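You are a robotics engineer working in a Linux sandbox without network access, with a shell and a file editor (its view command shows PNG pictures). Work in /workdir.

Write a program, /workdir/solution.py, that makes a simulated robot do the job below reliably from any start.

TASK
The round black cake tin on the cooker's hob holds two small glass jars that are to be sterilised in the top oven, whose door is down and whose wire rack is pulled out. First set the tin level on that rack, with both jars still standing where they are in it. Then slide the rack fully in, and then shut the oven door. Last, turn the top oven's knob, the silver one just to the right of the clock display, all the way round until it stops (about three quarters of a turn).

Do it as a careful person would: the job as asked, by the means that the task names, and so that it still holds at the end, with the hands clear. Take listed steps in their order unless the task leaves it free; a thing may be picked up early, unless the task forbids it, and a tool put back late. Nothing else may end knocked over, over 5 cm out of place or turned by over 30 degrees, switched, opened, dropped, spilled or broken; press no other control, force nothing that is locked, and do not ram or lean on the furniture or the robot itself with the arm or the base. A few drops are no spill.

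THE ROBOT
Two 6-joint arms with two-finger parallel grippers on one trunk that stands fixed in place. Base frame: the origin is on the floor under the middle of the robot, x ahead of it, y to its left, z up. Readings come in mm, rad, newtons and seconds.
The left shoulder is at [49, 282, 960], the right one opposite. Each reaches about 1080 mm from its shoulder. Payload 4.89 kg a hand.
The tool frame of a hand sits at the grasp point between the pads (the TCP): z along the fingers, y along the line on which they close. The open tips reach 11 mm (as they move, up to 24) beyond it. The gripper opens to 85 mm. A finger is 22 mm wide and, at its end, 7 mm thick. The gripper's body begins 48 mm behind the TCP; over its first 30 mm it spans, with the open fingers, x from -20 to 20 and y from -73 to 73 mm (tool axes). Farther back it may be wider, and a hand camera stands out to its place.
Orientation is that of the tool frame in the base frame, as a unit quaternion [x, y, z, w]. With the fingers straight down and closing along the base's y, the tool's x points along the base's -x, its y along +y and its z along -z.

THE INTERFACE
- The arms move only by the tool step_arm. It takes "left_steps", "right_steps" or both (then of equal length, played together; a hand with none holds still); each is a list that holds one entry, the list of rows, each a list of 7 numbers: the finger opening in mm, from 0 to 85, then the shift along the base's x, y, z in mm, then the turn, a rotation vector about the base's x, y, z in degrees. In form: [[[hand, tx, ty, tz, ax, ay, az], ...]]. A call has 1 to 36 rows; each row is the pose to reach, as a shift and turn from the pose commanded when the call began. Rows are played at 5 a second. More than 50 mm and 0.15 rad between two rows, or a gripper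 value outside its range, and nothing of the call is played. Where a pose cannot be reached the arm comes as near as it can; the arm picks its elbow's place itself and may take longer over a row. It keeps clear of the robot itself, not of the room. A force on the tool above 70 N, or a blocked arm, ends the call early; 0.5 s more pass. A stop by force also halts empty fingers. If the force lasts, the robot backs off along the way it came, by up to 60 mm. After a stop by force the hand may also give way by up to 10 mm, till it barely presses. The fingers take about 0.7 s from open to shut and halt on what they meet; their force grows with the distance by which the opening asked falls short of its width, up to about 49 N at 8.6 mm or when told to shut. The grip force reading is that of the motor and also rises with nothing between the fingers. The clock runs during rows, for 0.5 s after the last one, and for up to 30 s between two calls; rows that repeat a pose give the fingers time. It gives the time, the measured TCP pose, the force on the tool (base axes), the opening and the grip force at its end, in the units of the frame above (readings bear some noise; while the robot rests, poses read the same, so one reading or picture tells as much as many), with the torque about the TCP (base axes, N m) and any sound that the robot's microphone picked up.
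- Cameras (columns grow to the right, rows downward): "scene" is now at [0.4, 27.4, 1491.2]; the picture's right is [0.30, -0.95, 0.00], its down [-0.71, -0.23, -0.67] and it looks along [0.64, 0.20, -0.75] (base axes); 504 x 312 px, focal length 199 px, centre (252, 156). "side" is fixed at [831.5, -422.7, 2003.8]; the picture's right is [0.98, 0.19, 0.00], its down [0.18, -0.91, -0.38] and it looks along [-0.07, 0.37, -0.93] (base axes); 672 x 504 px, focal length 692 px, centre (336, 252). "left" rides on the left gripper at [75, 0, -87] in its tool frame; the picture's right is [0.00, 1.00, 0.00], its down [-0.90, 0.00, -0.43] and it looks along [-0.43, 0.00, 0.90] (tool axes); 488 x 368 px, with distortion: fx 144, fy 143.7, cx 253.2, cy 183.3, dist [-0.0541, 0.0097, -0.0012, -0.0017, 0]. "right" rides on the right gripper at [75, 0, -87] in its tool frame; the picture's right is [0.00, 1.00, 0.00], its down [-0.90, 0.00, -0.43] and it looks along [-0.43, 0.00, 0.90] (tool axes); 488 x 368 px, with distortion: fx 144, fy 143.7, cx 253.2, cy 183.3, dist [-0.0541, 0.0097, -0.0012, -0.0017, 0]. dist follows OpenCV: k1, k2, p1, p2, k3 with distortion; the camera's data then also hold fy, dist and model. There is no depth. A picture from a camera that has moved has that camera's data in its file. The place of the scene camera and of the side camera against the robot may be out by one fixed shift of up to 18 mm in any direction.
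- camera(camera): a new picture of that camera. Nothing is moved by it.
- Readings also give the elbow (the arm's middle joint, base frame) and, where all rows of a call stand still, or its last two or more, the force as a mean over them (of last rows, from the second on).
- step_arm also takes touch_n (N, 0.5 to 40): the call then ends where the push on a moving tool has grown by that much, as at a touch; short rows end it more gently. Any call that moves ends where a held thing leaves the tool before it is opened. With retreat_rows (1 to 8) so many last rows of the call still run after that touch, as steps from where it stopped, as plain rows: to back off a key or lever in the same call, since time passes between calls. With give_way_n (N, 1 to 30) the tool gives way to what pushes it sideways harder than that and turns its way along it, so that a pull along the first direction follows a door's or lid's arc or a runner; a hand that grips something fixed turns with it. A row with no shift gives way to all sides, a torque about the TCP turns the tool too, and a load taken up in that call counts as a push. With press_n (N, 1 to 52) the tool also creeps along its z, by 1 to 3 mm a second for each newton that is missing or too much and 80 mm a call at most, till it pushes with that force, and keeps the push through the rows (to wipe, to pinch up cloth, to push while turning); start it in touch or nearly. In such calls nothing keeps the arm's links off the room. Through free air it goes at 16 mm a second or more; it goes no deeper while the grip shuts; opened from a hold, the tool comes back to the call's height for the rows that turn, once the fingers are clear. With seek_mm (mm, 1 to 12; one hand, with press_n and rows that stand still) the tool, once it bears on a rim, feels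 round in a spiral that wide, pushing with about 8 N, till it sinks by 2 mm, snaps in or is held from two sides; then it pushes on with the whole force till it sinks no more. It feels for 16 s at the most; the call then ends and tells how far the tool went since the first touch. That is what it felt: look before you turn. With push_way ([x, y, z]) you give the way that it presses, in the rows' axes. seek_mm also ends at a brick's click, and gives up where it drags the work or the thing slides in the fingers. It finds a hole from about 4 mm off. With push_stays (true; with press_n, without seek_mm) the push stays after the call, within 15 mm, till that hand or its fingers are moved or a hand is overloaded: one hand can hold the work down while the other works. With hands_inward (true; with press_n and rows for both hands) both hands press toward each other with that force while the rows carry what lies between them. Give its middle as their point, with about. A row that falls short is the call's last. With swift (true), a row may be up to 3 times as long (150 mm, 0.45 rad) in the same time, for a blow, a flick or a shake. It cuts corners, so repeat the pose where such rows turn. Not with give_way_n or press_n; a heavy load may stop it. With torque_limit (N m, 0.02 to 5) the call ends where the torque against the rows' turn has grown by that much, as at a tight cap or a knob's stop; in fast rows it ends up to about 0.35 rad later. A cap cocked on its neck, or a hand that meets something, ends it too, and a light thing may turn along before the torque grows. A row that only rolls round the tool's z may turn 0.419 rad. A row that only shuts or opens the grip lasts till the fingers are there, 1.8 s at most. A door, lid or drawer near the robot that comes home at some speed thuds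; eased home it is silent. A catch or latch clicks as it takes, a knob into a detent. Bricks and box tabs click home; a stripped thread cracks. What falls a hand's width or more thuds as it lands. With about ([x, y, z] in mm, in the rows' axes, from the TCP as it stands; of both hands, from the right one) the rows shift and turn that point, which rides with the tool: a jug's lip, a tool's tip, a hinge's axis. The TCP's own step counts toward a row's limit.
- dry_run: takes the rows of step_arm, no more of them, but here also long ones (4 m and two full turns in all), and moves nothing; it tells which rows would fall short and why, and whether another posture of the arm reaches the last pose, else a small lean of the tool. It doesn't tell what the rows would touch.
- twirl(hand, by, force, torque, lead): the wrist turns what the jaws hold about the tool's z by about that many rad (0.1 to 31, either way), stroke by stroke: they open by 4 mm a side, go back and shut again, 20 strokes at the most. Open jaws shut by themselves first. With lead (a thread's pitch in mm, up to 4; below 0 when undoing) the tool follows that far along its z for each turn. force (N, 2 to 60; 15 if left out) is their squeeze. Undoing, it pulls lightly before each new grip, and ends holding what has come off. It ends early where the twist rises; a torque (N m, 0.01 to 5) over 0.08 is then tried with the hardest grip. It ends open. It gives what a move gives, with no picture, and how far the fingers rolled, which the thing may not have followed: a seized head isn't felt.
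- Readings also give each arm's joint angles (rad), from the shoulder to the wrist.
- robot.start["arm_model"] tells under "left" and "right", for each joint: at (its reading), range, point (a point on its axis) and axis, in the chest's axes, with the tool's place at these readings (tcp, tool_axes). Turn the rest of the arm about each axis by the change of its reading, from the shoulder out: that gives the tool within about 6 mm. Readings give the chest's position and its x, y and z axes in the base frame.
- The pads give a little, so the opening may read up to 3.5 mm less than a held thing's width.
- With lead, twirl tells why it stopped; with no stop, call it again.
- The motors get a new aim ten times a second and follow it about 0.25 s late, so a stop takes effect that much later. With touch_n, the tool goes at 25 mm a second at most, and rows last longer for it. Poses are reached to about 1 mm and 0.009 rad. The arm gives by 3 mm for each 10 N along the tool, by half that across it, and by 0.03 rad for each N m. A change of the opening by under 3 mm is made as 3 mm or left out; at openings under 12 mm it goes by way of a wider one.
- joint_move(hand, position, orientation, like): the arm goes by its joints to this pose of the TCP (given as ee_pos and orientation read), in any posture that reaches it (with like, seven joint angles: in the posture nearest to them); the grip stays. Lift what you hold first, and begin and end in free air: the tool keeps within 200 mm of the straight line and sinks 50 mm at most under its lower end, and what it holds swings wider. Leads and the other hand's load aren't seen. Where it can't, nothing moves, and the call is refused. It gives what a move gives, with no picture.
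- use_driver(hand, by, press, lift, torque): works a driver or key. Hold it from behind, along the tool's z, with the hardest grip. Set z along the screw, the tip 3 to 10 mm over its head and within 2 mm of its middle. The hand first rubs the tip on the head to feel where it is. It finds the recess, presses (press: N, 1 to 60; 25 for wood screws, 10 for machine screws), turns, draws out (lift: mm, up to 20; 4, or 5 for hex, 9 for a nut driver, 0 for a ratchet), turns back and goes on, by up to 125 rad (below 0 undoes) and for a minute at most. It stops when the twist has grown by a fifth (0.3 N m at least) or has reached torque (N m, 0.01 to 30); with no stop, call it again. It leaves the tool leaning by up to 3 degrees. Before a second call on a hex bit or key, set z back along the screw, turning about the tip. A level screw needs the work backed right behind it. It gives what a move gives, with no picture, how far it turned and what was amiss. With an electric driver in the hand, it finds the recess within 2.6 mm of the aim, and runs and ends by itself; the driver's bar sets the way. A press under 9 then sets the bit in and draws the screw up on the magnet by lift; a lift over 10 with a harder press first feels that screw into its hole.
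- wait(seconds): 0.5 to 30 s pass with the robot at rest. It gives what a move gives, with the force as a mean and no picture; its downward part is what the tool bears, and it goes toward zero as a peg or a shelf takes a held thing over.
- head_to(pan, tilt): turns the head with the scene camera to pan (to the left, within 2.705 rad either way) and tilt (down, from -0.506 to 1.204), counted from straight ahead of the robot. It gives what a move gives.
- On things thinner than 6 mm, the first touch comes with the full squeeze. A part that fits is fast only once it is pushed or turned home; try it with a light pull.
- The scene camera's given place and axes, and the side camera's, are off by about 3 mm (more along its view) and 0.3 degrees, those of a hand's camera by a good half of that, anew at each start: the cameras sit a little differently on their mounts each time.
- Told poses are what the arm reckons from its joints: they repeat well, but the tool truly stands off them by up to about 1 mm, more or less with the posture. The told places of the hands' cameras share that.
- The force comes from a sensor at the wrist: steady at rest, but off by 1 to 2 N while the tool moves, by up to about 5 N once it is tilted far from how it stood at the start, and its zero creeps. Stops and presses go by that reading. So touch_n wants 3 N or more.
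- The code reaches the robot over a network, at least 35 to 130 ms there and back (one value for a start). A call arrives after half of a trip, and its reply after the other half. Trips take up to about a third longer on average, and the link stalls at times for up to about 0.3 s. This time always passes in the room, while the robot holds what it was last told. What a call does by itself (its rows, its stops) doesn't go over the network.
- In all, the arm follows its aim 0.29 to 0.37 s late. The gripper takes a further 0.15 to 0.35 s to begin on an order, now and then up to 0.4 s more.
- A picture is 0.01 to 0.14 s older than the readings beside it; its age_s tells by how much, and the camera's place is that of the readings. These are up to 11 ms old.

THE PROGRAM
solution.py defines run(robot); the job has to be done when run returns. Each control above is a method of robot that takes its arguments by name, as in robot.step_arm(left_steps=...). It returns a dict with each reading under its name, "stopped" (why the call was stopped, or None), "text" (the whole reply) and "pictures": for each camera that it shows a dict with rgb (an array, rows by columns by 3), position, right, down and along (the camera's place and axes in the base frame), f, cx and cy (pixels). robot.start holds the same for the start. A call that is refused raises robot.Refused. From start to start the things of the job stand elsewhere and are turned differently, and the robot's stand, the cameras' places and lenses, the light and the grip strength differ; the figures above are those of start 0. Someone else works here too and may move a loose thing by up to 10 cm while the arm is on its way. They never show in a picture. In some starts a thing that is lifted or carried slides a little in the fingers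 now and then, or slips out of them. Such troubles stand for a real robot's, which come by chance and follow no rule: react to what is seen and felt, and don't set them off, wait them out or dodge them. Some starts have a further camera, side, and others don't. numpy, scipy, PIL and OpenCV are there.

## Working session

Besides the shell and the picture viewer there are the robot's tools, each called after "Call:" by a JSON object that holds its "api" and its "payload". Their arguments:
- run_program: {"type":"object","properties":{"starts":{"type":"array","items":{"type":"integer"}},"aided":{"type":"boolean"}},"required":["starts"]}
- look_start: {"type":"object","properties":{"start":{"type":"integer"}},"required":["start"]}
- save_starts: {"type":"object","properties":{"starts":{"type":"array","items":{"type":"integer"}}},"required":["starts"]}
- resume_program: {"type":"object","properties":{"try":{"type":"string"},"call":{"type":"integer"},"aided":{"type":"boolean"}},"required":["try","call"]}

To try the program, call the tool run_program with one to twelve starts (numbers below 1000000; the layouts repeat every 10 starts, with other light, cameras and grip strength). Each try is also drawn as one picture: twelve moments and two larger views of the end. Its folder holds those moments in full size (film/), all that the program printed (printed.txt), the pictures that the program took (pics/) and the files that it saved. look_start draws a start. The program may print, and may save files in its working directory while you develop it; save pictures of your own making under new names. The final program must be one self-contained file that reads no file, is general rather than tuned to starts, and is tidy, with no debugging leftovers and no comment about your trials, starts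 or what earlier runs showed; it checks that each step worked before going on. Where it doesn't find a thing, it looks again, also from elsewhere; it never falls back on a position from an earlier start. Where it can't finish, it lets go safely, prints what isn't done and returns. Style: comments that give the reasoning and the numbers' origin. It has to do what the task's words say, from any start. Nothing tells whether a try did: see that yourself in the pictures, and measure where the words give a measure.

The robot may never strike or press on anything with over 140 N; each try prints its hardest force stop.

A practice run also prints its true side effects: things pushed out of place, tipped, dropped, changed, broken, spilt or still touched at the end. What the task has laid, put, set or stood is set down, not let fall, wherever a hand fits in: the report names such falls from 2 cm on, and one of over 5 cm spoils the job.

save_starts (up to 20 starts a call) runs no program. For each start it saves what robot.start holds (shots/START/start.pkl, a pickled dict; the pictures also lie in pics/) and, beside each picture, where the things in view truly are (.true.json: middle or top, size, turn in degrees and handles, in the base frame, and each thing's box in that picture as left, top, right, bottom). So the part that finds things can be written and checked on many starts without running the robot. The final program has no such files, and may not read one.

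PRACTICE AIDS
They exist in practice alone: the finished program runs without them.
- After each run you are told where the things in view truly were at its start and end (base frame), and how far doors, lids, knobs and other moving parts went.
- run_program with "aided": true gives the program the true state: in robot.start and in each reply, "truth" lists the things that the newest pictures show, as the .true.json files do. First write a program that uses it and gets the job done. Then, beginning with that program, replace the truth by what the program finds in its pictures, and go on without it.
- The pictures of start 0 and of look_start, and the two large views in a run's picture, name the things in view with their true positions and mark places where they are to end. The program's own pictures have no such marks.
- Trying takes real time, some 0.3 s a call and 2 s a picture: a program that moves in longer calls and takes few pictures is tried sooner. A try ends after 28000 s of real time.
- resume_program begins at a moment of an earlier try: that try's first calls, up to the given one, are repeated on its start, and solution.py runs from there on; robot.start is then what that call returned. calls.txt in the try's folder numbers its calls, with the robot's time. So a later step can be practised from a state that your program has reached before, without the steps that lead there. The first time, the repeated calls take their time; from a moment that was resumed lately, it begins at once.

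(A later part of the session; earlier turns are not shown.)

```bash
cd /workdir && cat src/a_core.py
```

```text
"""Sets the cake tin on the oven's rack, slides the rack in, shuts the door and turns the oven on.

The head finds the cooker and a hand's camera sharpens that. Every later place follows from the
cooker's measures and is looked at again from close by before it is touched. For each step, the
arm, the wrist's posture and the way of holding are those that leave the most room.
"""
import itertools

import cv2
import numpy as np
from scipy.ndimage import map_coordinates
from scipy.optimize import minimize
from scipy.spatial.transform import Rotation

UP = np.array([0.0, 0.0, 1.0])

# ---------------------------------------------------------------------------
# The cooker and the tin, as measured on them (mm). The cooker's frame has its
# origin on the floor under the middle of the door's hinge; d points into the
# oven, l to the left, z up. The rack's measures hold while it is pulled out.
# ---------------------------------------------------------------------------
HOB_Z = 911
KNOB_Z, KNOB_D, KNOB_RADIUS = 842, -28, 15.5        # of the knobs' flat faces
KNOB_LS = (245, 175, 105, 35, -175, -245)           # the clock fills the gap after the fourth
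OVEN_KNOB_L = KNOB_LS[4]
KNOB_TURN = 280                                     # degrees from off to the stop, clockwise
HINGE_Z, DOOR_LENGTH, DOOR_HALF_WIDTH = 552, 234, 281
DOOR_FACE = 11                                      # from the hinge's plane to the door's outer face
WIRE_Z, RACK_Z = 607, 610                           # the middle and the top of the rack's wires
RACK_FRONT_D, RACK_HALF_WIDTH, RACK_TRAVEL = -206, 235, 260
HANDLE_D = -234                                     # the wire loop at the rack's front, 160 mm wide
TIN_RADIUS, TIN_HEIGHT = 104.5, 75                  # over its rolled rim


class Failed(Exception):
    """A step could not be done; the message says why."""


def unit(v):
    return np.asarray(v, float) / np.linalg.norm(v)


def turn(axis, degrees):
    return Rotation.from_rotvec(unit(axis) * degrees, degrees=True).as_matrix()


def heading(degrees):
    return turn(UP, degrees)[:, 0]


def grid(*ranges):
    return np.stack(np.meshgrid(*ranges), -1).reshape(-1, len(ranges))


def polyline(points, step):
    """Points along a chain of straight lines, at most step apart."""
    points = np.asarray(points, float)
    legs = [np.linspace(a, b, int(np.linalg.norm(b - a) / step) + 1, endpoint=False)
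            for a, b in zip(points[:-1], points[1:])]
    return np.vstack(legs + [points[-1]])


class Cooker:
    """Where the cooker stands (x, y, yaw in rad), and how its moving parts stand."""

    def __init__(self, x, y, yaw):
        self.origin, self.yaw, self.axes = np.array([x, y, 0.0]), yaw, turn(UP, np.degrees(yaw))
        self.inward = self.axes[:, 0]
        self.door = 2.0         # degrees above level: 2 is down, 90 is shut
        self.rack_in = 0.0      # mm that the rack has been pushed in

    @property
    def pose(self):
        return np.append(self.origin[:2], self.yaw)

    def to_base(self, points):
        return np.asarray(points, float) @ self.axes.T + self.origin

    def from_base(self, points):
        return (np.asarray(points, float) - self.origin) @ self.axes

    def tool(self, pitch, yaw=0, roll=0):
        """Tool axes that face the cooker, pitch degrees below level; at roll 0 the camera is underneath."""
        return self.axes @ turn(UP, yaw) @ turn([0, 1, 0], 90 + pitch) @ turn(UP, roll)


# ---------------------------------------------------------------------------
# Kinematics. The lengths and ranges are those of robot.start["arm_model"],
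# turned back to zero readings; the left arm is the right one's mirror image.
# The joints are pan, lift, elbow, pitch, bend and roll. A wrist with a
# negative bend is called flipped: that is the second way to the same pose.
# ---------------------------------------------------------------------------
SHOULDER = np.array([60.0, -420.0, 960.0])
UPPER_ARM, FOREARM, WRIST_SIDE, WRIST_LINK, HAND = 425, 392, 134, 100, 242
LIMITS = np.radians([[-170, 170], [-95, 112], [2, 164], [-66, 273], [-170, 170], [-175, 175]])
MIRROR = {"right": np.ones(3), "left": np.array([1.0, -1.0, 1.0])}


def inverse(side, points, axes, flipped):
    """Joint angles for tool poses; NaN where out of reach."""
    points = np.atleast_2d(points) * MIRROR[side]
    axes = np.broadcast_to(axes, (len(points), 3, 3))
    x, z = axes[:, :, 0] * MIRROR[side], axes[:, :, 2] * MIRROR[side]
    wrist = points - HAND * z - SHOULDER
    with np.errstate(invalid="ignore", divide="ignore"):
        pan = np.arctan2(wrist[:, 1], wrist[:, 0]) - np.arcsin(WRIST_SIDE / np.hypot(*wrist[:, :2].T))
        out = np.stack([np.cos(pan), np.sin(pan), 0 * pan], 1)
        across = np.cross(UP, out)
        bend = np.arccos((z * across).sum(1)) * (-1 if flipped else 1)
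        link = np.cross(z, across) / np.sin(bend)[:, None]
        end = wrist - WRIST_LINK * link
        reach, rise = (end * out).sum(1), end[:, 2]
        elbow = np.arccos((reach ** 2 + rise ** 2 - UPPER_ARM ** 2 - FOREARM ** 2) / (2 * UPPER_ARM * FOREARM))
        lift = np.arctan2(reach, rise) - np.arctan2(FOREARM * np.sin(elbow), UPPER_ARM + FOREARM * np.cos(elbow))
        pitch = lift + elbow + np.arctan2(link[:, 2], (link * out).sum(1))
        middle = LIMITS[3].mean()
        pitch = (pitch - middle + np.pi) % (2 * np.pi) + middle - np.pi
        roll = np.arctan2((np.cross(x, link) * z).sum(1), -(link * x).sum(1))
    return np.stack([pan, lift, elbow, pitch, bend, roll], 1)


def forward(side, joints):
    """Tool poses for joint angles, and balls (middles, radii by part) that fill the arm's shape."""
    pan, lift, elbow, pitch, bend, roll = np.atleast_2d(joints).T[:, :, None]
    out = np.hstack([np.cos(pan), np.sin(pan), 0 * pan])
    across = np.cross(UP, out)
    knee = SHOULDER + UPPER_ARM * (np.sin(lift) * out + np.cos(lift) * UP)
    end = knee + FOREARM * (np.sin(lift + elbow) * out + np.cos(lift + elbow) * UP)
    link = np.cos(pitch - lift - elbow) * out + np.sin(pitch - lift - elbow) * UP
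    z = np.cos(bend) * across - np.sin(bend) * np.cross(link, across)
    x = -np.cos(roll) * link - np.sin(roll) * np.cross(z, link)
    root, knee, end, across, link, x, z = (v * MIRROR[side] for v in (SHOULDER + 0 * z, knee, end, across, link, x, z))
    y = np.cross(z, x)
    wrist = end + WRIST_SIDE * across + WRIST_LINK * link
    tcp = wrist + HAND * z

    def tube(a, b, count, radius):
        return [(a + (b - a) * t, radius) for t in np.linspace(0, 1, count)]

    # The links' thickness is measured on the robot; the hand's is from the gripper's and camera's data.
    parts = {
        "root": [(root, 62), (root - 100 * UP, 70)],
        "upper": tube(root + 138 * across, knee + 138 * across, 8, 56) + tube(knee, knee + 70 * across, 2, 58),
        "fore": tube(knee + 7 * across, end + 7 * across, 9, 43)[1:],
        "wrist": (tube(end - 15 * across, end + 70 * across, 2, 43) + tube(wrist - 115 * link, wrist - 50 * link, 2, 42)
                  + tube(wrist - 20 * z, wrist + 65 * z, 3, 43)),
        "hand": (tube(tcp - 135 * z, tcp - 95 * z, 2, 42) + tube(tcp - 60 * z - 50 * y, tcp - 60 * z + 50 * y, 3, 22)
                 + [(tcp + 75 * x - 92 * z, 30)]),
        "fingers": tube(tcp - 40 * y, tcp + 40 * y, 3, 20),
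    }
    balls = {name: (np.stack([c for c, _ in part], 1), np.array([r for _, r in part], float))
             for name, part in parts.items()}
    return tcp, np.stack([x, y, z], 2), balls


def box_distance(points, low, high):
    outside = np.maximum(np.array(low) - points, points - np.array(high))
    return np.linalg.norm(np.maximum(outside, 0), axis=-1) + np.minimum(outside.max(-1), 0)


def gather(balls, names):
    return np.concatenate([balls[n][0] for n in names], 1), np.concatenate([balls[n][1] for n in names])


def gap_between(one, other):
    (a, ra), (b, rb) = one, other
    return (np.linalg.norm(a[:, :, None] - b[:, None], axis=-1) - ra[:, None] - rb).min((1, 2))


def joint_room(joints):
    """Degrees left to the nearest joint stop, stretched elbow or straight wrist along a tool path."""
    if np.isnan(joints).any() or np.abs(np.diff(joints, axis=0)).max(initial=0) > 1:
        return -np.inf      # out of reach, or a joint would have to jump round to the other end of its range
    stops = np.minimum(joints - LIMITS[:, 0], LIMITS[:, 1] - joints).min()
    return np.degrees(min(stops, joints[:, 2].min() - 0.15, np.abs(joints[:, 4]).min() - 0.2))


def wrist_ahead(joints):
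    """Whether the wrist stays well ahead of the pan axis; over it, a tool pose would not settle the pan."""
    _, lift, elbow, pitch = joints.T[:4]
    reach = UPPER_ARM * np.sin(lift) + FOREARM * np.sin(lift + elbow) + WRIST_LINK * np.cos(pitch - lift - elbow)
    return (reach > 100).all()


class Arm:
    """One arm: its readings, its clearance from the room, and its moves."""

    def __init__(self, rig, side):
        self.rig, self.side = rig, side
        self.grip = 85.0

    def read(self, name):
        return np.array(self.rig.reply[f"{self.side}_{name}"], float)

    @property
    def position(self):
        return self.read("ee_pos")

    @property
    def axes(self):
        return Rotation.from_quat(self.read("orientation")).as_matrix()

    @property
    def joints(self):
        return np.delete(self.read("joint angles"), 2)      # the third reading is no joint on this arm

    @property
    def flipped(self):
        return self.joints[4] < 0

    @property
    def other(self):
        return self.rig.arms["left" if self.side == "right" else "right"]

    def parked(self, bend=90):
        """Drawn back and turned outward, with the hand above worktop height and out of the head's view."""
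        return np.radians([-25, -20, 110, 103, -bend if self.flipped else bend, 0])

    def clearance(self, joints, beside, working=False, door=None, rack_in=None):
        """For each posture, the gaps (mm) to each part of the kitchen and the robot; the other arm is at beside.

        Working fingers may touch things. A hand that is only on its way also keeps out of all the
        space where the tin can stand, since somebody may have moved it.
        """
        cooker = self.rig.cooker
        balls = forward(self.side, joints)[2]
        middles, radii = gather(balls, ["upper", "fore", "wrist", "hand"] + ([] if working else ["fingers"]))
        gaps = [box_distance(middles, (-200, -540, 760), (165, 540, 800)),      # the plate under the arms
                box_distance(middles, (-90, -90, 0), (90, 90, 1560))]           # the trunk and the head
        if cooker is None:
            gaps.append(box_distance(middles, (300, -3000, 0), (3000, 3000, HOB_Z + TIN_HEIGHT)))
        else:
            p = cooker.from_base(middles)
            rack_in = cooker.rack_in if rack_in is None else rack_in
            load = 0 if working else TIN_HEIGHT
            gaps += [box_distance(p, low, high) for low, high in (
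                ((-12, -300, 790), (700, 300, HOB_Z + load)),                   # control panel and hob
                ((-32, -263, 825), (0, 263, 860)),                              # knobs
                ((0, -300, 0), (700, 300, 560)),                                # lower oven
                ((-35, 300, 0), (700, 3000, HOB_Z)),                            # cupboards with their handles
                ((-35, -3000, 0), (700, -300, HOB_Z)),
                ((0, 245, 0), (700, 300, HOB_Z)),                               # the oven's side walls
                ((0, -300, 0), (700, -245, HOB_Z)),
                ((180, 420, 0), (700, 3000, 1250)),                             # things kept on the worktop
                ((-3000, -3000, 0), (-1100, -150, 2200)),                       # fridge and tall cupboard opposite
                ((HANDLE_D - 4 + rack_in, -240, 600), (450, 240, RACK_Z)),      # rack
                ((RACK_FRONT_D + rack_in, -240, 600), (450, 240, RACK_Z + load)))]
            angle = np.radians(np.reshape(cooker.door if door is None else door, (-1, 1)))
            d, up = p[..., 0], p[..., 2] - HINGE_Z
            on_door = np.stack([up * np.sin(angle) - d * np.cos(angle), p[..., 1],
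                                d * np.sin(angle) + up * np.cos(angle)], -1)
            gaps += [box_distance(on_door, (0, -DOOR_HALF_WIDTH, -12), (DOOR_LENGTH, DOOR_HALF_WIDTH, 12)),
                     box_distance(on_door, (184, -250, -55), (204, 250, 0))]    # the door's handle
        others = forward(self.other.side, beside)[2]
        return np.column_stack([
            *(np.array(gaps) - radii).min(2),
            gap_between(gather(balls, ["root", "upper"]), gather(balls, ["wrist", "hand", "fingers"])),
            gap_between(balls["fore"], gather(balls, ["hand", "fingers"])),
            gap_between((middles, radii), gather(others, others))])

    def rate(self, poses, flipped, **state):
        """How roomy a tool path is: its least gap in mm, with a degree of joint room counted as 2 mm."""
        joints = inverse(self.side, *zip(*poses), flipped)
        room = 2 * joint_room(joints)
        return min(room, self.clearance(joints, self.other.parked(), **state).min()) if room > 0 else -np.inf

    def play(self, rows, **options):
        """Plays rows of shift and turn; returns why it stopped early, or None.

        The last row is repeated, so that the arm comes to rest and the force is read as a mean.
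        """
        rows = [[float(v) for v in (self.grip, *row)] for row in [*rows, rows[-1]]]
        return self.rig.call("step_arm", **{f"{self.side}_steps": [rows]}, **options)["stopped"]

    def follow(self, poses, **options):
        """Plays one row for each pose (point, axes), in calls of up to 35."""
        for first in range(0, len(poses), 35):
            here, held = self.position, self.axes
            stopped = self.play([[*(point - here), *Rotation.from_matrix(axes @ held.T).as_rotvec(degrees=True)]
                                 for point, axes in poses[first:first + 35]], **options)
            if stopped:
                return stopped
        return None

    def move(self, point, axes=None, step=15, ease=False, **options):
        """A straight move, step mm a row; with ease it speeds up and slows down gradually."""
        here, held = self.position, self.axes
        twist = Rotation.from_matrix((held if axes is None else axes) @ held.T).as_rotvec()
        count = max(np.linalg.norm(point - here) / step, np.linalg.norm(twist) / 0.12)
        shares = np.linspace(0, 1, int(count * (np.pi / 2 if ease else 1)) + 2)[1:]
        if ease:
            shares = (1 - np.cos(np.pi * shares)) / 2
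        return self.follow([(here + s * (point - here), Rotation.from_rotvec(s * twist).as_matrix() @ held)
                            for s in shares], **options)

    def back_off(self, distance):
        self.move(self.position - distance * self.axes[:, 2], step=10)

    def roll(self, degrees, step, **options):
        """Turns the tool about its own z, clockwise as it looks, step degrees a row."""
        angles = np.linspace(0, degrees, int(np.ceil(abs(degrees) / step)) + 1)[1:]
        return self.play([[0, 0, 0, *(angle * self.axes[:, 2])] for angle in angles], **options)

        """Returns the opening at which the fingers came to rest."""
        if opening != self.grip:
            self.grip = opening
            self.play([np.zeros(6)])
        return float(self.read("opening"))

    def route(self, goal):
        """Postures that lead to the goal through free air: straight in joint space, or else by two
        trees of random postures that grow from both ends till they meet, with the corners then cut."""
        start, beside = self.joints, self.other.joints
        ends = self.clearance(np.array([start, goal]), beside)

        def free(a, b):
            path = polyline([a, b], 0.04)
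            # 45 mm are kept, for the arm's lag rounds off corners; less only near an end that has less.
            need = np.minimum(45, np.minimum(ends[0] - 3 + 40 * np.abs(path - start).max(1, keepdims=True),
                                             ends[1] - 3 + 40 * np.abs(path - goal).max(1, keepdims=True)))
            return wrist_ahead(path) and all((self.clearance(path[::n], beside) > need[::n]).all() for n in (5, 1))

        def nearest(tree, posture):
            return min(tree, key=lambda branch: np.linalg.norm(branch[-1] - posture))

        if free(start, goal):
            return [start, goal]
        # The upper arm does not lean far back, where nothing has been seen, and the wrist does not turn over.
        low, high = np.radians([[-100, -35, 20, -55, 20, -165], [60, 100, 155, 260, 155, 165]])
        chance, trees = np.random.default_rng(0), ([[start]], [[goal]])
        for count in range(3000):
            aim = chance.uniform(low, high) * (1, 1, 1, 1, np.sign(goal[4]), 1)
            branch = nearest(trees[count % 2], aim)
            way = aim - branch[-1]
            branch = branch + [branch[-1] + way * min(1, chance.uniform(0.1, 0.8) / np.linalg.norm(way))]
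            if free(*branch[-2:]):
                trees[count % 2].append(branch)
                meeting = nearest(trees[1 - count % 2], branch[-1])
                if free(branch[-1], meeting[-1]):
                    break
        else:
            raise Failed(f"the {self.side} arm has no free way to its next place")
        path = polyline(meeting + branch[::-1] if count % 2 else branch + meeting[::-1], 0.1)
        for _ in range(60):
            a, b = np.sort(chance.choice(len(path), 2, replace=False))
            if free(path[a], path[b]):
                path = np.vstack([path[:a], polyline(path[[a, b]], 0.1), path[b + 1:]])
        return path

    def travel(self, goal):
        """Goes to a posture through free air. It does so by rows, as joint_move does not heed the room."""
        if (goal[4] < 0) != self.flipped:
            self.turn_wrist_over()
        if np.abs(self.joints - goal).max() < 0.01:
            return
        for _ in range(2):
            path = polyline(self.route(goal), 0.005)
            points, axes, _ = forward(self.side, path)
            # A row may take 50 mm and 0.15 rad; at 0.08 rad a call stays under half a turn.
            shares = np.maximum(np.linalg.norm(np.diff(points, axis=0), axis=1) / 40,
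                                np.linalg.norm(np.diff(axes, axis=0), axis=(1, 2)) / np.sqrt(2) / 0.08)
            shares = np.maximum(shares, np.abs(np.diff(path, axis=0)).max(1) / 0.12)
            rows = [*np.flatnonzero(np.diff(np.floor(np.cumsum(shares)))) + 1, -1]
            stopped = self.follow(list(zip(points[rows], axes[rows])))
            if stopped:
                raise Failed(f"the {self.side} arm was stopped on its way: {stopped}")
            if np.abs(self.joints - goal).max() < 0.1:
                return
        raise Failed(f"the {self.side} arm did not get to its place")

    def turn_wrist_over(self):
        """Rows cannot lead through the straight wrist, so joint_move does that bit, in the free air of the
        parking place. With the pitch in the middle of its range, no other posture reaches that pose."""
        self.travel(self.parked(bend=20))
        goal = self.parked(bend=-20)
        point, axes, _ = forward(self.side, goal)
        self.rig.call("joint_move", hand=self.side, position=point[0].tolist(), like=np.insert(goal, 2, 0).tolist(),
                      orientation=Rotation.from_matrix(axes[0]).as_quat().tolist())
        if np.abs(self.joints - goal).max() > 0.1:
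            raise Failed(f"the {self.side} wrist did not turn over")

    def go_to_work(self, pose, flipped, opening):
        """Parks the other arm, then travels to a pose with the fingers at that opening."""
        self.other.travel(self.other.parked())
        self.rig.busy = self
        self.set_grip(opening)
        self.travel(inverse(self.side, *pose, flipped)[0])


class Rig:
    """The robot with its newest readings, and the cooker once it has been found."""

    def __init__(self, robot):
        self.robot, self.reply, self.cooker = robot, robot.start, None
        self.arms = {side: Arm(self, side) for side in ("left", "right")}
        self.busy = self.arms["right"]      # the arm that worked last

    def call(self, control, **arguments):
        try:
            self.reply = getattr(self.robot, control)(**arguments)
        except self.robot.Refused as refusal:
            raise Failed(f"{control} was refused: {refusal}") from refusal
        return self.reply

    def picture(self, camera):
        return self.robot.camera(camera=camera)["pictures"][camera]

    def choose(self, ways, path, **state):
        """The best (arm, flipped, way) for a job, or None. ways lists (cost, way); path(*way) gives its poses.

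        The cost of a way, of changing arms and of turning a wrist over is set against the room (mm)
        that is left, of which 30 is plenty and 8 is the least that covers the cameras' errors.
        """
        best, best_score = None, -np.inf
        for cost, way in sorted(ways, key=lambda option: option[0]):
            if 30 - cost <= best_score:
                break
            poses = path(*way)
            for arm, flipped in itertools.product(self.arms.values(), (False, True)):
                room = arm.rate(poses, flipped, **state)
                score = min(room, 30) - cost - 1 * (arm is not self.busy) - 6 * (flipped != arm.flipped)
                if room > 8 and score > best_score:
                    best, best_score = (arm, flipped, way), score
        return best
```

```bash
cd /workdir && cat src/b_see.py; cat src/dbg.py; cat build.sh; cat tl2.py
```

```text
# ---------------------------------------------------------------------------
# Seeing. Known shapes are laid over a picture and shifted till they fit it.
# Each least score lies between what the thing itself scores and what other
# things in the kitchen do.
# ---------------------------------------------------------------------------
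def lens(picture):
    # cx and cy count from the picture's corner, half a pixel before the middle of the first pixel.
    matrix = np.array([[picture["f"], 0, picture["cx"] - 0.5],
                       [0, picture.get("fy", picture["f"]), picture["cy"] - 0.5], [0, 0, 1]])
    axes = np.array([picture["right"], picture["down"], picture["along"]], float)
    return matrix, np.array(picture.get("dist", np.zeros(5)), float), axes


def project(picture, points):
    """The column and row at which points (base frame) show; far outside the picture if they do not."""
    matrix, (k1, k2, p1, p2, k3), axes = lens(picture)
    local = (np.asarray(points, float) - picture["position"]) @ axes.T
    x, y = np.moveaxis(local[..., :2] / np.maximum(local[..., 2:], 1e-3), -1, 0)
    r2 = x * x + y * y
    gain = 1 + r2 * (k1 + r2 * (k2 + r2 * k3))
    bent = np.stack([x * gain + 2 * p1 * x * y + p2 * (r2 + 2 * x * x),
                     y * gain + p1 * (r2 + 2 * y * y) + 2 * p2 * x * y], -1)
    return np.where(((local[..., 2] > 1) & (r2 < 6))[..., None], bent * np.diag(matrix)[:2] + matrix[:2, 2], -1000)


def rays(picture, pixels):
    matrix, distortion, axes = lens(picture)
    flat = cv2.undistortPoints(np.reshape(pixels, (-1, 1, 2)).astype(float), matrix, distortion)[:, 0]
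    return flat @ axes[:2] + axes[2]


def sample(image, picture, points):
    """The image's values where the points show; NaN outside it."""
    column, row = np.moveaxis(project(picture, points), -1, 0)
    return map_coordinates(image, [row, column], order=1, cval=np.nan)


def blurred(image, pixels):
    return cv2.GaussianBlur(image, (0, 0), pixels)


def whiteness(picture):
    """Bare metal is bright in all three colours, wood and tiles are not. The logarithm evens out the light."""
    return np.log(picture["rgb"].min(2).astype(np.float32) + 25)


def climb(score, start, steps):
    """The nearest maximum of a score, and that score; steps gives the size of the first moves."""
    start = np.asarray(start, float)
    result = minimize(lambda v: -score(v), start, method="Nelder-Mead",
                      options=dict(initial_simplex=np.vstack([start, start + np.diag(steps)]), xatol=0.02, fatol=1e-4))
    return result.x, -result.fun


def knob_marks():
    """For each knob: five points on its face, and four on the black panel round it."""
    cross = np.array([(0, 1, 0), (0, -1, 0), (0, 0, 1), (0, 0, -1)])
    middles = np.array([(KNOB_D, l, KNOB_Z) for l in KNOB_LS])[:, None]
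    return middles + 10 * np.vstack([cross, (0, 0, 0)]), middles + 27 * cross


def rack_marks():
    """Points on the rack's front bar, handle and side bars, each with two points 9 mm beside the wire."""
    wires = [((RACK_FRONT_D, -215), (RACK_FRONT_D, 215)), ((HANDLE_D, -65), (HANDLE_D, 65))]
    wires += [((RACK_FRONT_D + 20, l), (-30, l)) for l in (RACK_HALF_WIDTH, -RACK_HALF_WIDTH)]
    on, beside = [], []
    for a, b in wires:
        points = polyline([(*a, WIRE_Z), (*b, WIRE_Z)], 14)[:, None]
        on.append(points)
        beside.append(points + np.outer((9, -9), np.cross(UP, unit(points[-1, 0] - points[0, 0]))))
    return np.vstack(on), np.vstack(beside)


def contrast(image, picture, poses, marks):
    """For each pose (x, y, yaw) of the cooker: by how much its marks are brighter than what is round them."""
    poses = np.atleast_2d(poses)
    turns = Rotation.from_rotvec(np.outer(poses[:, 2], UP)).as_matrix()
    origins = (poses * (1, 1, 0))[:, None, None]
    on, beside = (sample(image, picture, np.einsum("pij,mnj->pmni", turns, m) + origins) for m in marks)
    return np.nan_to_num(on.mean(2) - (beside.mean(2) + beside.max(2)) / 2).mean(1)


def see_cooker(picture):
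    """The cooker in a picture of its front, or None.

    Any bright spot at the knobs' height may be a knob. The row of four and two knobs, with the
    clock in the gap, fits in one place only; the rack's wires then sharpen the fit.
    """
    white = whiteness(picture)
    spots = blurred(white, 2) - blurred(white, 5)
    rows, columns = np.nonzero(spots == cv2.dilate(spots, np.ones((5, 5))))
    ways = rays(picture, np.c_[columns, rows][np.argsort(-spots[rows, columns])])
    places = picture["position"] + ways * (KNOB_Z - picture["position"][2]) / np.minimum(ways[:, 2:], -1e-6)
    poses = []
    for place in places[np.linalg.norm(places - picture["position"], axis=1) < 1700][:120]:
        sight = place - picture["position"]
        for yaw in np.degrees(np.arctan2(sight[1], sight[0])) + np.arange(-76, 77, 2):
            origins = place - np.array([(KNOB_D, l, 0) for l in KNOB_LS[1:4]]) @ turn(UP, -yaw)
            poses += [(x, y, np.radians(yaw)) for x, y, _ in origins]
    if not poses:
        return None
    soft, sharp, knobs, rack = blurred(white, 1.2), blurred(white, 0.6), knob_marks(), rack_marks()

    def fit(p):
        return contrast(soft, picture, p, knobs) + 2 * contrast(sharp, picture, p, rack)

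    pose = poses[np.argmax(contrast(soft, picture, poses, knobs))]
    pose, _ = climb(lambda p: contrast(soft, picture, p, knobs)[0], pose, (5, 5, 0.02))
    # The wires are too thin to be climbed to from afar, so a grid of nearby poses comes first.
    near = pose + grid(np.arange(-12, 13, 3), np.arange(-12, 13, 3), np.arange(-3, 4) * 0.008)
    pose, _ = climb(lambda p: fit(p)[0], near[np.argmax(fit(near))], (2, 2, 0.005))
    found = contrast(soft, picture, pose, knobs)[0] > 0.52 and contrast(sharp, picture, pose, rack)[0] > 0.3
    return Cooker(*pose) if found else None


def see_handle(picture, cooker):
    """The d of the rack's handle, from a hand just in front of it; or None."""
    on, beside = rack_marks()
    # The fingers hide the rows below 190, and the side bars tell nothing about d.
    shown = (np.abs(on[:, 0, 1]) < 200) & (project(picture, cooker.to_base(on[:, 0]))[:, 1] < 190)
    if not shown.any():
        return None
    shifts = np.arange(-14, 14.1, 0.5)      # half the way to the front bar, which looks the same
    scores = contrast(blurred(whiteness(picture), 1.5), picture, cooker.pose + np.outer(shifts, cooker.inward),
                      (on[shown], beside[shown]))
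    return HANDLE_D + shifts[np.argmax(scores)] if scores.max() > 0.5 else None


def edge_field(picture, pixels):
    """How the edges run at each pixel, as a complex number of twice their angle and of size up to 1.

    Twice the angle, because the tin is lighter than the hob but darker than the window's glare on it.
    """
    shades = blurred(np.log(picture["rgb"].astype(np.float32) + 20), pixels)
    down, right = np.gradient(shades, axis=(0, 1))
    slope = (right + 1j * down) * pixels
    field = -(slope ** 2).mean(2) / ((np.abs(slope) ** 2).mean(2) + 0.05 ** 2)      # 0.05 is above the grain
    if "dist" in picture:
        # A hand's own fingers fill the bottom of its picture, in a wedge up to their tips.
        rows, columns = np.indices(field.shape)
        field[rows > np.maximum(188, 165 + 0.62 * np.abs(columns - picture["cx"]))] = np.nan
    return field


def along_edges(field, picture, rings):
    """For each closed ring of points (base frame): how well it follows edges, 0 for not at all, 1 at best."""
    pixels = project(picture, rings) @ (1, 1j)
    ways = np.roll(pixels, -1, -1) - np.roll(pixels, 1, -1)
    found = map_coordinates(field, [pixels.imag, pixels.real], order=1, cval=np.nan)
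    agreement = (found * np.exp(-2j * np.angle(ways))).real
    # A ring that mostly does not show must not win on a short arc.
    return np.nansum(agreement, -1) / np.maximum(np.isfinite(agreement).sum(-1), 0.45 * rings.shape[-2])


def see_tin(picture, cooker, near, reach):
    """The middle of the tin's foot (cooker's frame), within reach of near and at its height; or None."""
    circle = np.array([heading(angle) for angle in range(0, 360, 4)])
    # Two edges show: the outside of the rolled rim, and where the roll meets the wall inside.
    outer, inner = TIN_RADIUS * circle + TIN_HEIGHT * UP, 97.5 * circle + (TIN_HEIGHT - 5.5) * UP
    coarse, fine = edge_field(picture, 1.8), edge_field(picture, 1.0)

    def follows(field, feet, ring):
        return along_edges(field, picture, cooker.to_base(feet[..., None, :] + ring))

    def fit(feet):
        # The height is left a little free, for the camera sits some mm off its told place.
        return (2 * follows(fine, feet, outer) + follows(fine, feet, inner)) / 3 - (feet[..., 2] - near[2]) ** 2 / 2000

    places = near + grid(*[np.arange(-reach, reach + 1, 5)] * 2, [0])
    scores, found = follows(coarse, places, outer), []
    for _ in range(3):
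        place = places[np.argmax(scores)]
        scores[np.linalg.norm(places - place, axis=1) < 25] = -1
        close = place + grid(*[np.arange(-12, 13, 2)] * 2, np.arange(-6, 7, 2))
        found.append(climb(fit, close[np.argmax(fit(close))], (1, 1, 1)))
    foot, score = max(found, key=lambda f: f[1])
    return np.append(foot[:2], near[2]) if score > 0.55 else None


def see_knob(picture, cooker):
    """The middle of the oven knob's face (cooker's frame), from a hand in front of it; or None."""
    ring = KNOB_RADIUS * np.array([np.roll(heading(angle), 1) for angle in range(0, 360, 10)])
    middles = (KNOB_D, OVEN_KNOB_L, KNOB_Z) + grid([0], *[np.arange(-15, 15.1, 0.25)] * 2)
    scores = along_edges(edge_field(picture, 0.9), picture, cooker.to_base(middles[:, None] + ring))
    return middles[np.argmax(scores)] if scores.max() > 0.65 else None


# ---- dev wrapper ----
import time as _time, pickle as _pickle, sys as _sys
np.set_printoptions(precision=2,suppress=True,linewidth=200)
_LOG=open('log.txt','w')
def say(*a): print(*a,file=_LOG,flush=True)
def _caller():
    f=_sys._getframe(2); names=[]
    while f and f.f_code.co_name!='run':
        if not f.f_code.co_name.startswith(('_','<')) and f.f_code.co_name not in ('play','follow','call'): names.append(f.f_code.co_name)
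        f=f.f_back
    return '<'.join(names[:2])
_call=Rig.call
def _logged_call(self,control,**kw):
    r=_call(self,control,**kw)
    side='left' if 'left_steps' in kw or kw.get('hand')=='left' else 'right'
    arm=self.arms[side]; c=self.cooker; A=c.axes if c else np.eye(3)
    extra=[l[:70] for l in r['text'].split('\n') if not l.startswith(('left','right','chest','head','time'))]
    n=len(kw.get(side+'_steps',[[]])[0])
    say(f"{_caller():28s}",side[0],n,'t',r['time'],'p',(c.from_base(arm.position) if c else arm.position).round(1).tolist(),'F',(arm.read('wrist_force')@A).round(1).tolist(),'T',(arm.read('torque')@A).round(2).tolist(),'o',arm.read('opening'),'q',np.degrees(arm.joints).round().astype(int).tolist(),extra or '')
    return r
Rig.call=_logged_call
_SHOTS=[]
def _true_cooker(things):
    for t in things:
        if t['name']=='top oven door':
            a=t['axis']; yaw=np.round(np.arctan2(a[0],-a[1])/(np.pi/4))*np.pi/4
            return Cooker(*t['pivot'][:2],yaw)
def _logged_picture(self,cam):
    r=self.robot.camera(camera=cam); pic=r['pictures'][cam]; th=r.get('truth',[])
    _SHOTS.append(dict(tag=_caller(),cam=cam,pic=pic,truth=th,cooker=None if self.cooker is None else self.cooker.pose.copy(),reply={k:v for k,v in self.reply.items() if k not in('pictures','truth','text')}))
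    _pickle.dump(_SHOTS,open('shots.pkl','wb'))
    if th and self.cooker is not None:
        say('   TRUE',' | '.join(f"{t['name'][-4:]} {self.cooker.from_base(t['centre']).round().astype(int).tolist()} "+' '.join(f'{k}={t[k]}' for k in ('tilt','now') if k in t) for t in th if 'centre' in t and t['name'] in ('cake tin','yoghurt jar','top oven door','top oven rack','top oven knob')))
    return pic
Rig.picture=_logged_picture
def _wrap(name,show):
    f=globals()[name]
    def g(*a,**k):
        t=_time.process_time(); r=f(*a,**k); say('   ',name,None if r is None else show(r),f'cpu {_time.process_time()-t:.1f}'); return r
    globals()[name]=g
_wrap('see_cooker',lambda c:(c.origin[:2].round(1),round(np.degrees(c.yaw),2)))
for _n in ('see_tin','see_handle','see_knob'): _wrap(_n,lambda v:np.round(v,1))
_choose=Rig.choose
def _logged_choose(self,ways,path,**state):
    t=_time.process_time(); r=_choose(self,ways,path,**state)
    say('    choose',None if r is None else (r[0].side,bool(r[1]),r[2],round(float(r[0].rate(path(*r[2]),r[1],**state)),1)),len(ways),f'cpu {_time.process_time()-t:.1f}'); return r
Rig.choose=_logged_choose
_route=Arm.route
def _logged_route(self,goal):
    t=_time.process_time(); r=_route(self,goal); p=polyline(r,0.03)
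    say('    route',self.side,np.degrees(goal).round().astype(int).tolist(),len(r),'len',round(len(p)*0.03,1),'gap',[(int(i),int(g)) for i,g in enumerate(self.clearance(p,self.other.joints).min(0)) if g<35],f'cpu {_time.process_time()-t:.1f}'); return r
Arm.route=_logged_route
#!/bin/bash
cd /workdir; cat src/a_core.py src/b_see.py src/c_steps.py > final.py
if [ "$1" = final ]; then cp final.py solution.py; else cat final.py src/dbg.py > solution.py; fi
import sys,re,glob
for d in sys.argv[1:]:
    print('==',d)
    for l in open(d+'/log.txt'):
        if 'see_handle' in l: break
        if re.search('carry_tin|move_tin|TRUE|see_tin|choose.*(610|911)|feel_way',l):
            l=re.sub(r'\| rack.*knob[^|]*','',l); l=re.sub(r' q \[[^]]*\]','',l); l=re.sub(r' T \[[^]]*\]','',l); l=re.sub(r' +',' ',l)
            l=re.sub(r'stopped in row (\d+) \(\w+ hand\): the ','STOP\\1 ',l).replace('np.float64','').replace('move<carry_tin','c')
            print(l.rstrip()[:150])
```

```bash
cd /workdir && for r in 016_start0 016_start3; do echo == $r; awk '/see_handle/{f=1} f' runs/$r/log.txt | sed -e 's/ q \[[^]]*\]//' | cut -c1-230; done; ls runs/016_start0 runs/016_start0/film; cat runs/016_start0/printed.txt
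```

```text
== 016_start0
    see_handle -228.5 cpu 0.0
move<feel_way_to             r 2 t 91.8 p [-268.0, 0.0, 654.6] F [1.3, -0.1, 0.5] T [-0.04, 0.16, -0.04] o 20.4 
move<feel_way_to             r 11 t 94.8 p [-237.1, -0.2, 617.1] F [0.5, -0.1, 0.0] T [-0.01, 0.25, -0.02] o 20.4 ['stopped in row 11 (right hand): the force on the tool changed by as mu']
move<back_off                r 7 t 96.9 p [-269.1, -0.3, 655.8] F [2.1, -0.2, 0.0] T [-0.03, 0.23, -0.07] o 20.4 
    route right [11, 57, 119, 211, 68, 62] 2 len 0.1 gap [(12, 12)] cpu 0.0
travel<go_to_work            r 2 t 98.1 p [-286.9, -0.4, 669.5] F [1.6, 0.3, 0.5] T [-0.07, 0.2, -0.06] o 20.4 
   TRUE  tin [-53, -1, 647] tilt=0 | rack [4, -3, 606] now=260.0 | door [-117, -3, 553] now=88.0 | knob [-24, -179, 842] now=-0.0 |  jar [-63, 30, 648] tilt=0 |  jar [-43, -31, 648] tilt=0
    see_handle -228.0 cpu 0.0
move<feel_way_to             r 3 t 99.5 p [-267.7, 0.1, 655.2] F [1.6, 0.3, 0.7] T [-0.08, 0.22, -0.05] o 20.4 
move<feel_way_to             r 12 t 102.7 p [-237.0, -0.1, 617.2] F [0.8, 0.2, 0.7] T [-0.08, 0.2, -0.08] o 20.4 ['stopped in row 12 (right hand): the force on the tool changed by as mu']
move<back_off                r 7 t 104.8 p [-268.9, -0.2, 656.1] F [1.6, 0.1, 0.3] T [-0.09, 0.18, -0.07] o 20.4 
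    route right [10, 55, 122, 211, 68, 61] 2 len 0.2 gap [(12, 12)] cpu 0.0
travel<go_to_work            r 3 t 106.2 p [-299.3, 0.1, 685.0] F [1.9, 0.2, 0.2] T [-0.07, 0.18, -0.11] o 20.4 
   TRUE  tin [-53, -1, 647] tilt=0 | rack [4, -4, 606] now=259.9 | door [-117, -3, 553] now=88.0 | knob [-24, -179, 842] now=-0.0 |  jar [-63, 30, 648] tilt=0 |  jar [-43, -31, 648] tilt=0
    see_handle -228.0 cpu 0.0
move<feel_way_to             r 4 t 107.8 p [-268.0, -0.3, 654.5] F [1.0, 0.1, 0.9] T [-0.08, 0.16, -0.05] o 20.4 
move<feel_way_to             r 12 t 110.9 p [-236.9, -0.3, 616.7] F [-0.6, -0.8, 1.9] T [-0.07, 0.24, -0.08] o 20.4 
set_grip<push_rack           r 2 t 112.7 p [-236.9, 0.2, 614.1] F [-2.2, -1.0, 1.2] T [-0.01, 0.28, -0.05] o 5.6 
push_rack                    r 36 t 120.7 p [5.7, -1.9, 614.0] F [-4.1, -5.1, -5.0] T [0.18, 0.19, -0.06] o 5.6 
move<push_rack               r 31 t 125.7 p [21.6, -1.8, 614.1] F [-1.4, -1.0, 0.5] T [-0.01, 0.2, -0.09] o 5.6 ['stopped in row 22 (right hand): the force on the tool changed by as mu']
set_grip<push_rack           r 2 t 127.2 p [21.5, -1.8, 614.1] F [1.7, -0.2, 0.5] T [-0.05, 0.24, -0.05] o 20.0 
move<back_off                r 4 t 128.8 p [2.1, -1.5, 637.3] F [1.8, -0.1, 0.5] T [-0.03, 0.23, -0.05] o 20.0 
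move<push_rack               r 6 t 130.7 p [-117.5, -1.7, 637.5] F [1.7, -0.2, 0.6] T [-0.03, 0.22, -0.04] o 20.0 
    choose ('right', False, (0, 25, 0), 32.3) 20 cpu 0.0
set_grip<go_to_work          r 2 t 132.3 p [-118.9, -1.6, 637.5] F [1.8, -0.1, 0.5] T [-0.05, 0.22, -0.04] o 0.0 
    route right [4, 91, 102, 251, 53, -20] 30 len 2.9 gap [(13, 23)] cpu 0.2
travel<go_to_work            r 25 t 138.2 p [-299.2, -0.5, 551.1] F [1.5, -0.4, 0.6] T [-0.1, 0.16, -0.03] o 0.0 
move<feel_way_to             r 2 t 139.4 p [-298.7, 0.5, 550.9] F [1.5, -0.5, 0.9] T [-0.1, 0.17, -0.01] o 0.0 
move<feel_way_to             r 13 t 142.8 p [-245.1, 0.2, 526.1] F [2.3, -0.1, 0.7] T [-0.1, 0.23, -0.07] o 0.0 
shut_door                    r 36 t 150.7 p [-59.8, -1.3, 778.5] F [-10.6, -1.6, 0.6] T [-0.05, 0.3, -0.2] o 0.0 
move<shut_door               r 25 t 155.3 p [-36.8, -0.2, 778.4] F [1.8, -0.2, 0.6] T [-0.11, 0.18, -0.06] o 0.0 ['heard: click', 'stopped in row 20 (right hand): the force on the tool changed by as mu']
move<back_off                r 8 t 157.7 p [-93.4, 0.4, 818.3] F [2.2, 0.5, 0.9] T [-0.14, 0.28, -0.14] o 0.0 
    choose ('right', False, (200,), 30.0) 36 cpu 0.0
set_grip<go_to_work          r 2 t 159.5 p [-93.4, 0.4, 818.3] F [2.2, 0.3, 1.0] T [-0.11, 0.28, -0.12] o 50.8 
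    route right [4, 77, 67, 234, 48, 20] 19 len 1.9 gap [] cpu 0.2
travel<go_to_work            r 20 t 164.4 p [-88.1, -175.7, 842.4] F [1.5, -0.4, 0.5] T [-0.17, 0.06, -0.09] o 50.8 
   TRUE  tin [206, -3, 647] tilt=0 | rack [262, -6, 606] now=-0.0 | door [-3, -3, 670] now=0.0 | knob [-25, -179, 842] now=-0.0 |  jar [216, -33, 648] tilt=0 |  jar [196, 29, 648] tilt=0
    see_knob [ -28.  -175.8  843. ] cpu 0.1
roll<turn_knob               r 10 t 167.3 p [-87.9, -175.0, 842.3] F [1.4, -0.2, 0.9] T [-0.16, 0.14, -0.09] o 50.8 
   TRUE  tin [206, -3, 647] tilt=0 | rack [262, -6, 606] now=-0.0 | door [-3, -3, 670] now=0.0 | knob [-25, -179, 842] now=-0.0 |  jar [216, -33, 648] tilt=0 |  jar [196, 29, 648] tilt=0
    see_knob [ -28.  -181.8  843.2] cpu 0.1
move<feel_way_to             r 2 t 168.7 p [-76.3, -179.2, 842.9] F [1.6, 0.3, 0.7] T [-0.15, 0.1, -0.15] o 50.8 
move<feel_way_to             r 10 t 171.4 p [-36.0, -178.9, 843.8] F [1.6, 0.1, 1.1] T [-0.18, 0.17, -0.14] o 50.8 
set_grip<turn_knob           r 2 t 173.0 p [-36.0, -179.1, 843.7] F [3.4, -1.4, 1.4] T [-0.07, 0.06, 0.24] o 29.5 
roll<turn_knob               r 27 t 180.7 p [-35.9, -177.2, 842.0] F [0.4, 3.0, -1.5] T [-0.26, -0.3, 0.01] o 29.5 
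roll<turn_knob               r 19 t 184.0 p [-35.9, -178.4, 842.1] F [0.6, -0.2, 0.6] T [0.1, 0.44, -0.01] o 29.3 ['stopped in row 14 (right hand): the torque grew by the amount asked; t']
roll<turn_knob               r 3 t 186.3 p [-35.8, -178.4, 842.1] F [1.1, -0.2, 0.6] T [-0.47, 0.65, 0.27] o 29.3 
set_grip<turn_knob           r 2 t 188.8 p [-35.6, -178.4, 843.2] F [1.6, -0.4, 0.6] T [-0.14, 0.1, -0.07] o 50.0 
move<back_off                r 10 t 191.6 p [-115.7, -178.0, 844.0] F [1.7, 0.3, 0.6] T [-0.14, 0.09, -0.16] o 50.0 
    route right [-25, -20, 110, 103, 90, 0] 2 len 3.8 gap [] cpu 0.0
travel<draw_back             r 29 t 198.2 p [-640.5, -175.8, 1145.9] F [0.6, -0.6, -0.4] T [0.06, 0.07, -0.05] o 49.6 
== 016_start3
    see_handle -243.0 cpu 0.0
move<feel_way_to             r 2 t 126.2 p [-282.4, -44.8, 654.8] F [2.2, 0.8, 1.1] T [-0.03, 0.35, -0.05] o 20.0 
move<feel_way_to             r 11 t 129.1 p [-251.5, -45.6, 615.9] F [0.9, -0.2, 0.5] T [0.05, 0.17, 0.05] o 20.0 
set_grip<push_rack           r 2 t 130.7 p [-248.4, -45.4, 618.7] F [13.2, -0.5, 11.9] T [0.3, -0.12, 0.32] o 5.7 
push_rack                    r 36 t 138.6 p [-6.7, -46.9, 616.3] F [-2.5, -3.4, 11.4] T [-0.04, 0.13, -0.07] o 5.7 
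move<push_rack               r 31 t 143.9 p [10.4, -47.1, 616.4] F [0.9, 0.6, 1.2] T [-0.14, 0.22, -0.2] o 5.7 ['heard: thud', 'stopped in row 24 (right hand): the force on the tool changed by as mu']
set_grip<push_rack           r 2 t 145.3 p [10.4, -47.1, 616.4] F [1.5, 0.1, 0.7] T [0.04, 0.21, 0.0] o 20.0 
move<back_off                r 5 t 147.0 p [-11.6, -47.2, 635.8] F [2.2, -0.1, 1.0] T [0.06, 0.33, 0.0] o 20.0 
move<push_rack               r 6 t 148.8 p [-131.8, -47.0, 636.1] F [1.7, 0.4, 0.5] T [0.02, 0.22, -0.03] o 20.0 
    choose ('right', True, (-220, 35, 0), 32.3) 20 cpu 0.0
set_grip<go_to_work          r 2 t 150.3 p [-126.7, -47.0, 636.1] F [1.2, 0.6, 0.4] T [0.0, 0.17, -0.05] o 0.0 
    route right [-98, 75, 110, -6, -36, 76] 24 len 2.3 gap [(13, 16)] cpu 0.3
travel<go_to_work            r 34 t 158.0 p [-293.5, -220.2, 560.7] F [1.6, 0.4, 0.8] T [0.02, 0.21, -0.02] o 0.0 
move<feel_way_to             r 2 t 159.1 p [-292.5, -219.6, 561.9] F [1.1, 0.5, 0.2] T [0.0, 0.1, -0.02] o 0.0 
move<feel_way_to             r 13 t 162.3 p [-244.1, -220.3, 526.2] F [1.3, 0.5, 1.2] T [0.0, 0.26, -0.01] o 0.0 
shut_door                    r 36 t 170.1 p [-61.5, -219.6, 782.5] F [-9.4, -0.3, -5.6] T [-0.04, 0.41, -0.03] o 0.0 
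move<shut_door               r 25 t 175.1 p [-38.3, -219.5, 778.7] F [-1.7, 1.0, 1.4] T [-0.01, 0.37, -0.04] o 0.0 ['heard: click', 'stopped in row 22 (right hand): the force on the tool changed by as mu']
move<back_off                r 8 t 177.3 p [-93.7, -219.8, 820.0] F [1.7, 1.2, 0.4] T [-0.03, 0.19, -0.11] o 0.0 
    choose ('right', True, (20,), 14.9) 36 cpu 0.0
set_grip<go_to_work          r 2 t 179.2 p [-93.7, -219.8, 820.0] F [1.2, 1.3, 0.5] T [-0.05, 0.17, -0.13] o 50.0 
    route right [-66, 32, 133, 75, -24, 20] 31 len 3.5 gap [] cpu 0.4
travel<go_to_work            r 36 t 187.5 p [-110.1, -240.4, 841.5] F [3.2, 0.8, -0.1] T [0.03, 0.01, -0.13] o 50.0 
travel<go_to_work            r 6 t 189.3 p [-87.9, -174.5, 842.2] F [3.1, 1.3, 1.5] T [0.05, 0.19, -0.12] o 50.0 
   TRUE  tin [238, -2, 647] tilt=0 | rack [262, -5, 606] now=0.0 | door [-3, -3, 670] now=0.0 | knob [-25, -178, 842] now=-0.0 |  jar [236, -33, 648] tilt=0 |  jar [239, 31, 648] tilt=0
    see_knob [ -28.  -179.   839.2] cpu 0.1
roll<turn_knob               r 10 t 192.1 p [-88.3, -174.8, 842.0] F [3.5, 1.9, 0.3] T [0.07, 0.03, -0.2] o 50.0 
   TRUE  tin [238, -2, 647] tilt=0 | rack [262, -5, 606] now=0.0 | door [-3, -3, 670] now=0.0 | knob [-25, -178, 842] now=-0.0 |  jar [236, -33, 648] tilt=0 |  jar [239, 31, 648] tilt=0
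    see_knob [ -28.  -176.8  845.8] cpu 0.1
move<feel_way_to             r 2 t 193.4 p [-75.5, -177.9, 842.3] F [2.3, 2.3, 1.2] T [0.05, 0.17, -0.28] o 50.0 
move<feel_way_to             r 9 t 195.8 p [-36.0, -177.8, 843.2] F [2.3, 2.1, 0.7] T [0.05, 0.07, -0.23] o 50.0 
set_grip<turn_knob           r 2 t 197.3 p [-36.1, -178.0, 843.1] F [2.7, 0.7, 0.5] T [-0.05, 0.19, -0.59] o 29.7 
roll<turn_knob               r 27 t 205.3 p [-36.0, -176.9, 842.2] F [2.5, 6.2, 0.2] T [0.23, -0.31, -0.07] o 29.7 
roll<turn_knob               r 19 t 208.6 p [-35.8, -177.7, 841.8] F [2.2, 2.5, 1.1] T [0.23, 0.24, -0.12] o 29.2 ['stopped in row 14 (right hand): the torque grew by the amount asked; t']
roll<turn_knob               r 3 t 209.8 p [-35.7, -177.8, 841.7] F [2.3, 1.9, 0.8] T [-0.61, 0.07, -0.2] o 29.2 
set_grip<turn_knob           r 2 t 211.2 p [-36.0, -177.7, 842.7] F [3.3, 1.7, 0.2] T [0.07, 0.01, -0.18] o 50.0 
move<back_off                r 10 t 213.9 p [-115.8, -177.9, 843.1] F [2.4, 1.6, 0.7] T [0.07, 0.1, -0.17] o 50.0 
    route right [-25, -20, 110, 103, -90, 0] 34 len 3.9 gap [] cpu 0.3
travel<draw_back             r 36 t 222.1 p [-61.1, -125.2, 1364.9] F [3.8, 2.2, -1.1] T [0.29, -0.63, -0.06] o 50.0 
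travel<draw_back             r 11 t 224.9 p [-267.2, 67.8, 1617.5] F [3.3, 0.9, -2.4] T [0.18, -0.5, 0.17] o 50.0 
runs/016_start0:
calls.txt
film
film.png
log.txt
pics
printed.txt
shots.pkl
solution.py

runs/016_start0/film:
00_0s.png
01_19s.png
02_33s.png
03_57s.png
04_71s.png
05_84s.png
06_97s.png
07_111s.png
08_127s.png
09_159s.png
10_181s.png
11_198s.png
The tin is in the oven, the door is shut and the knob is at its stop.
```

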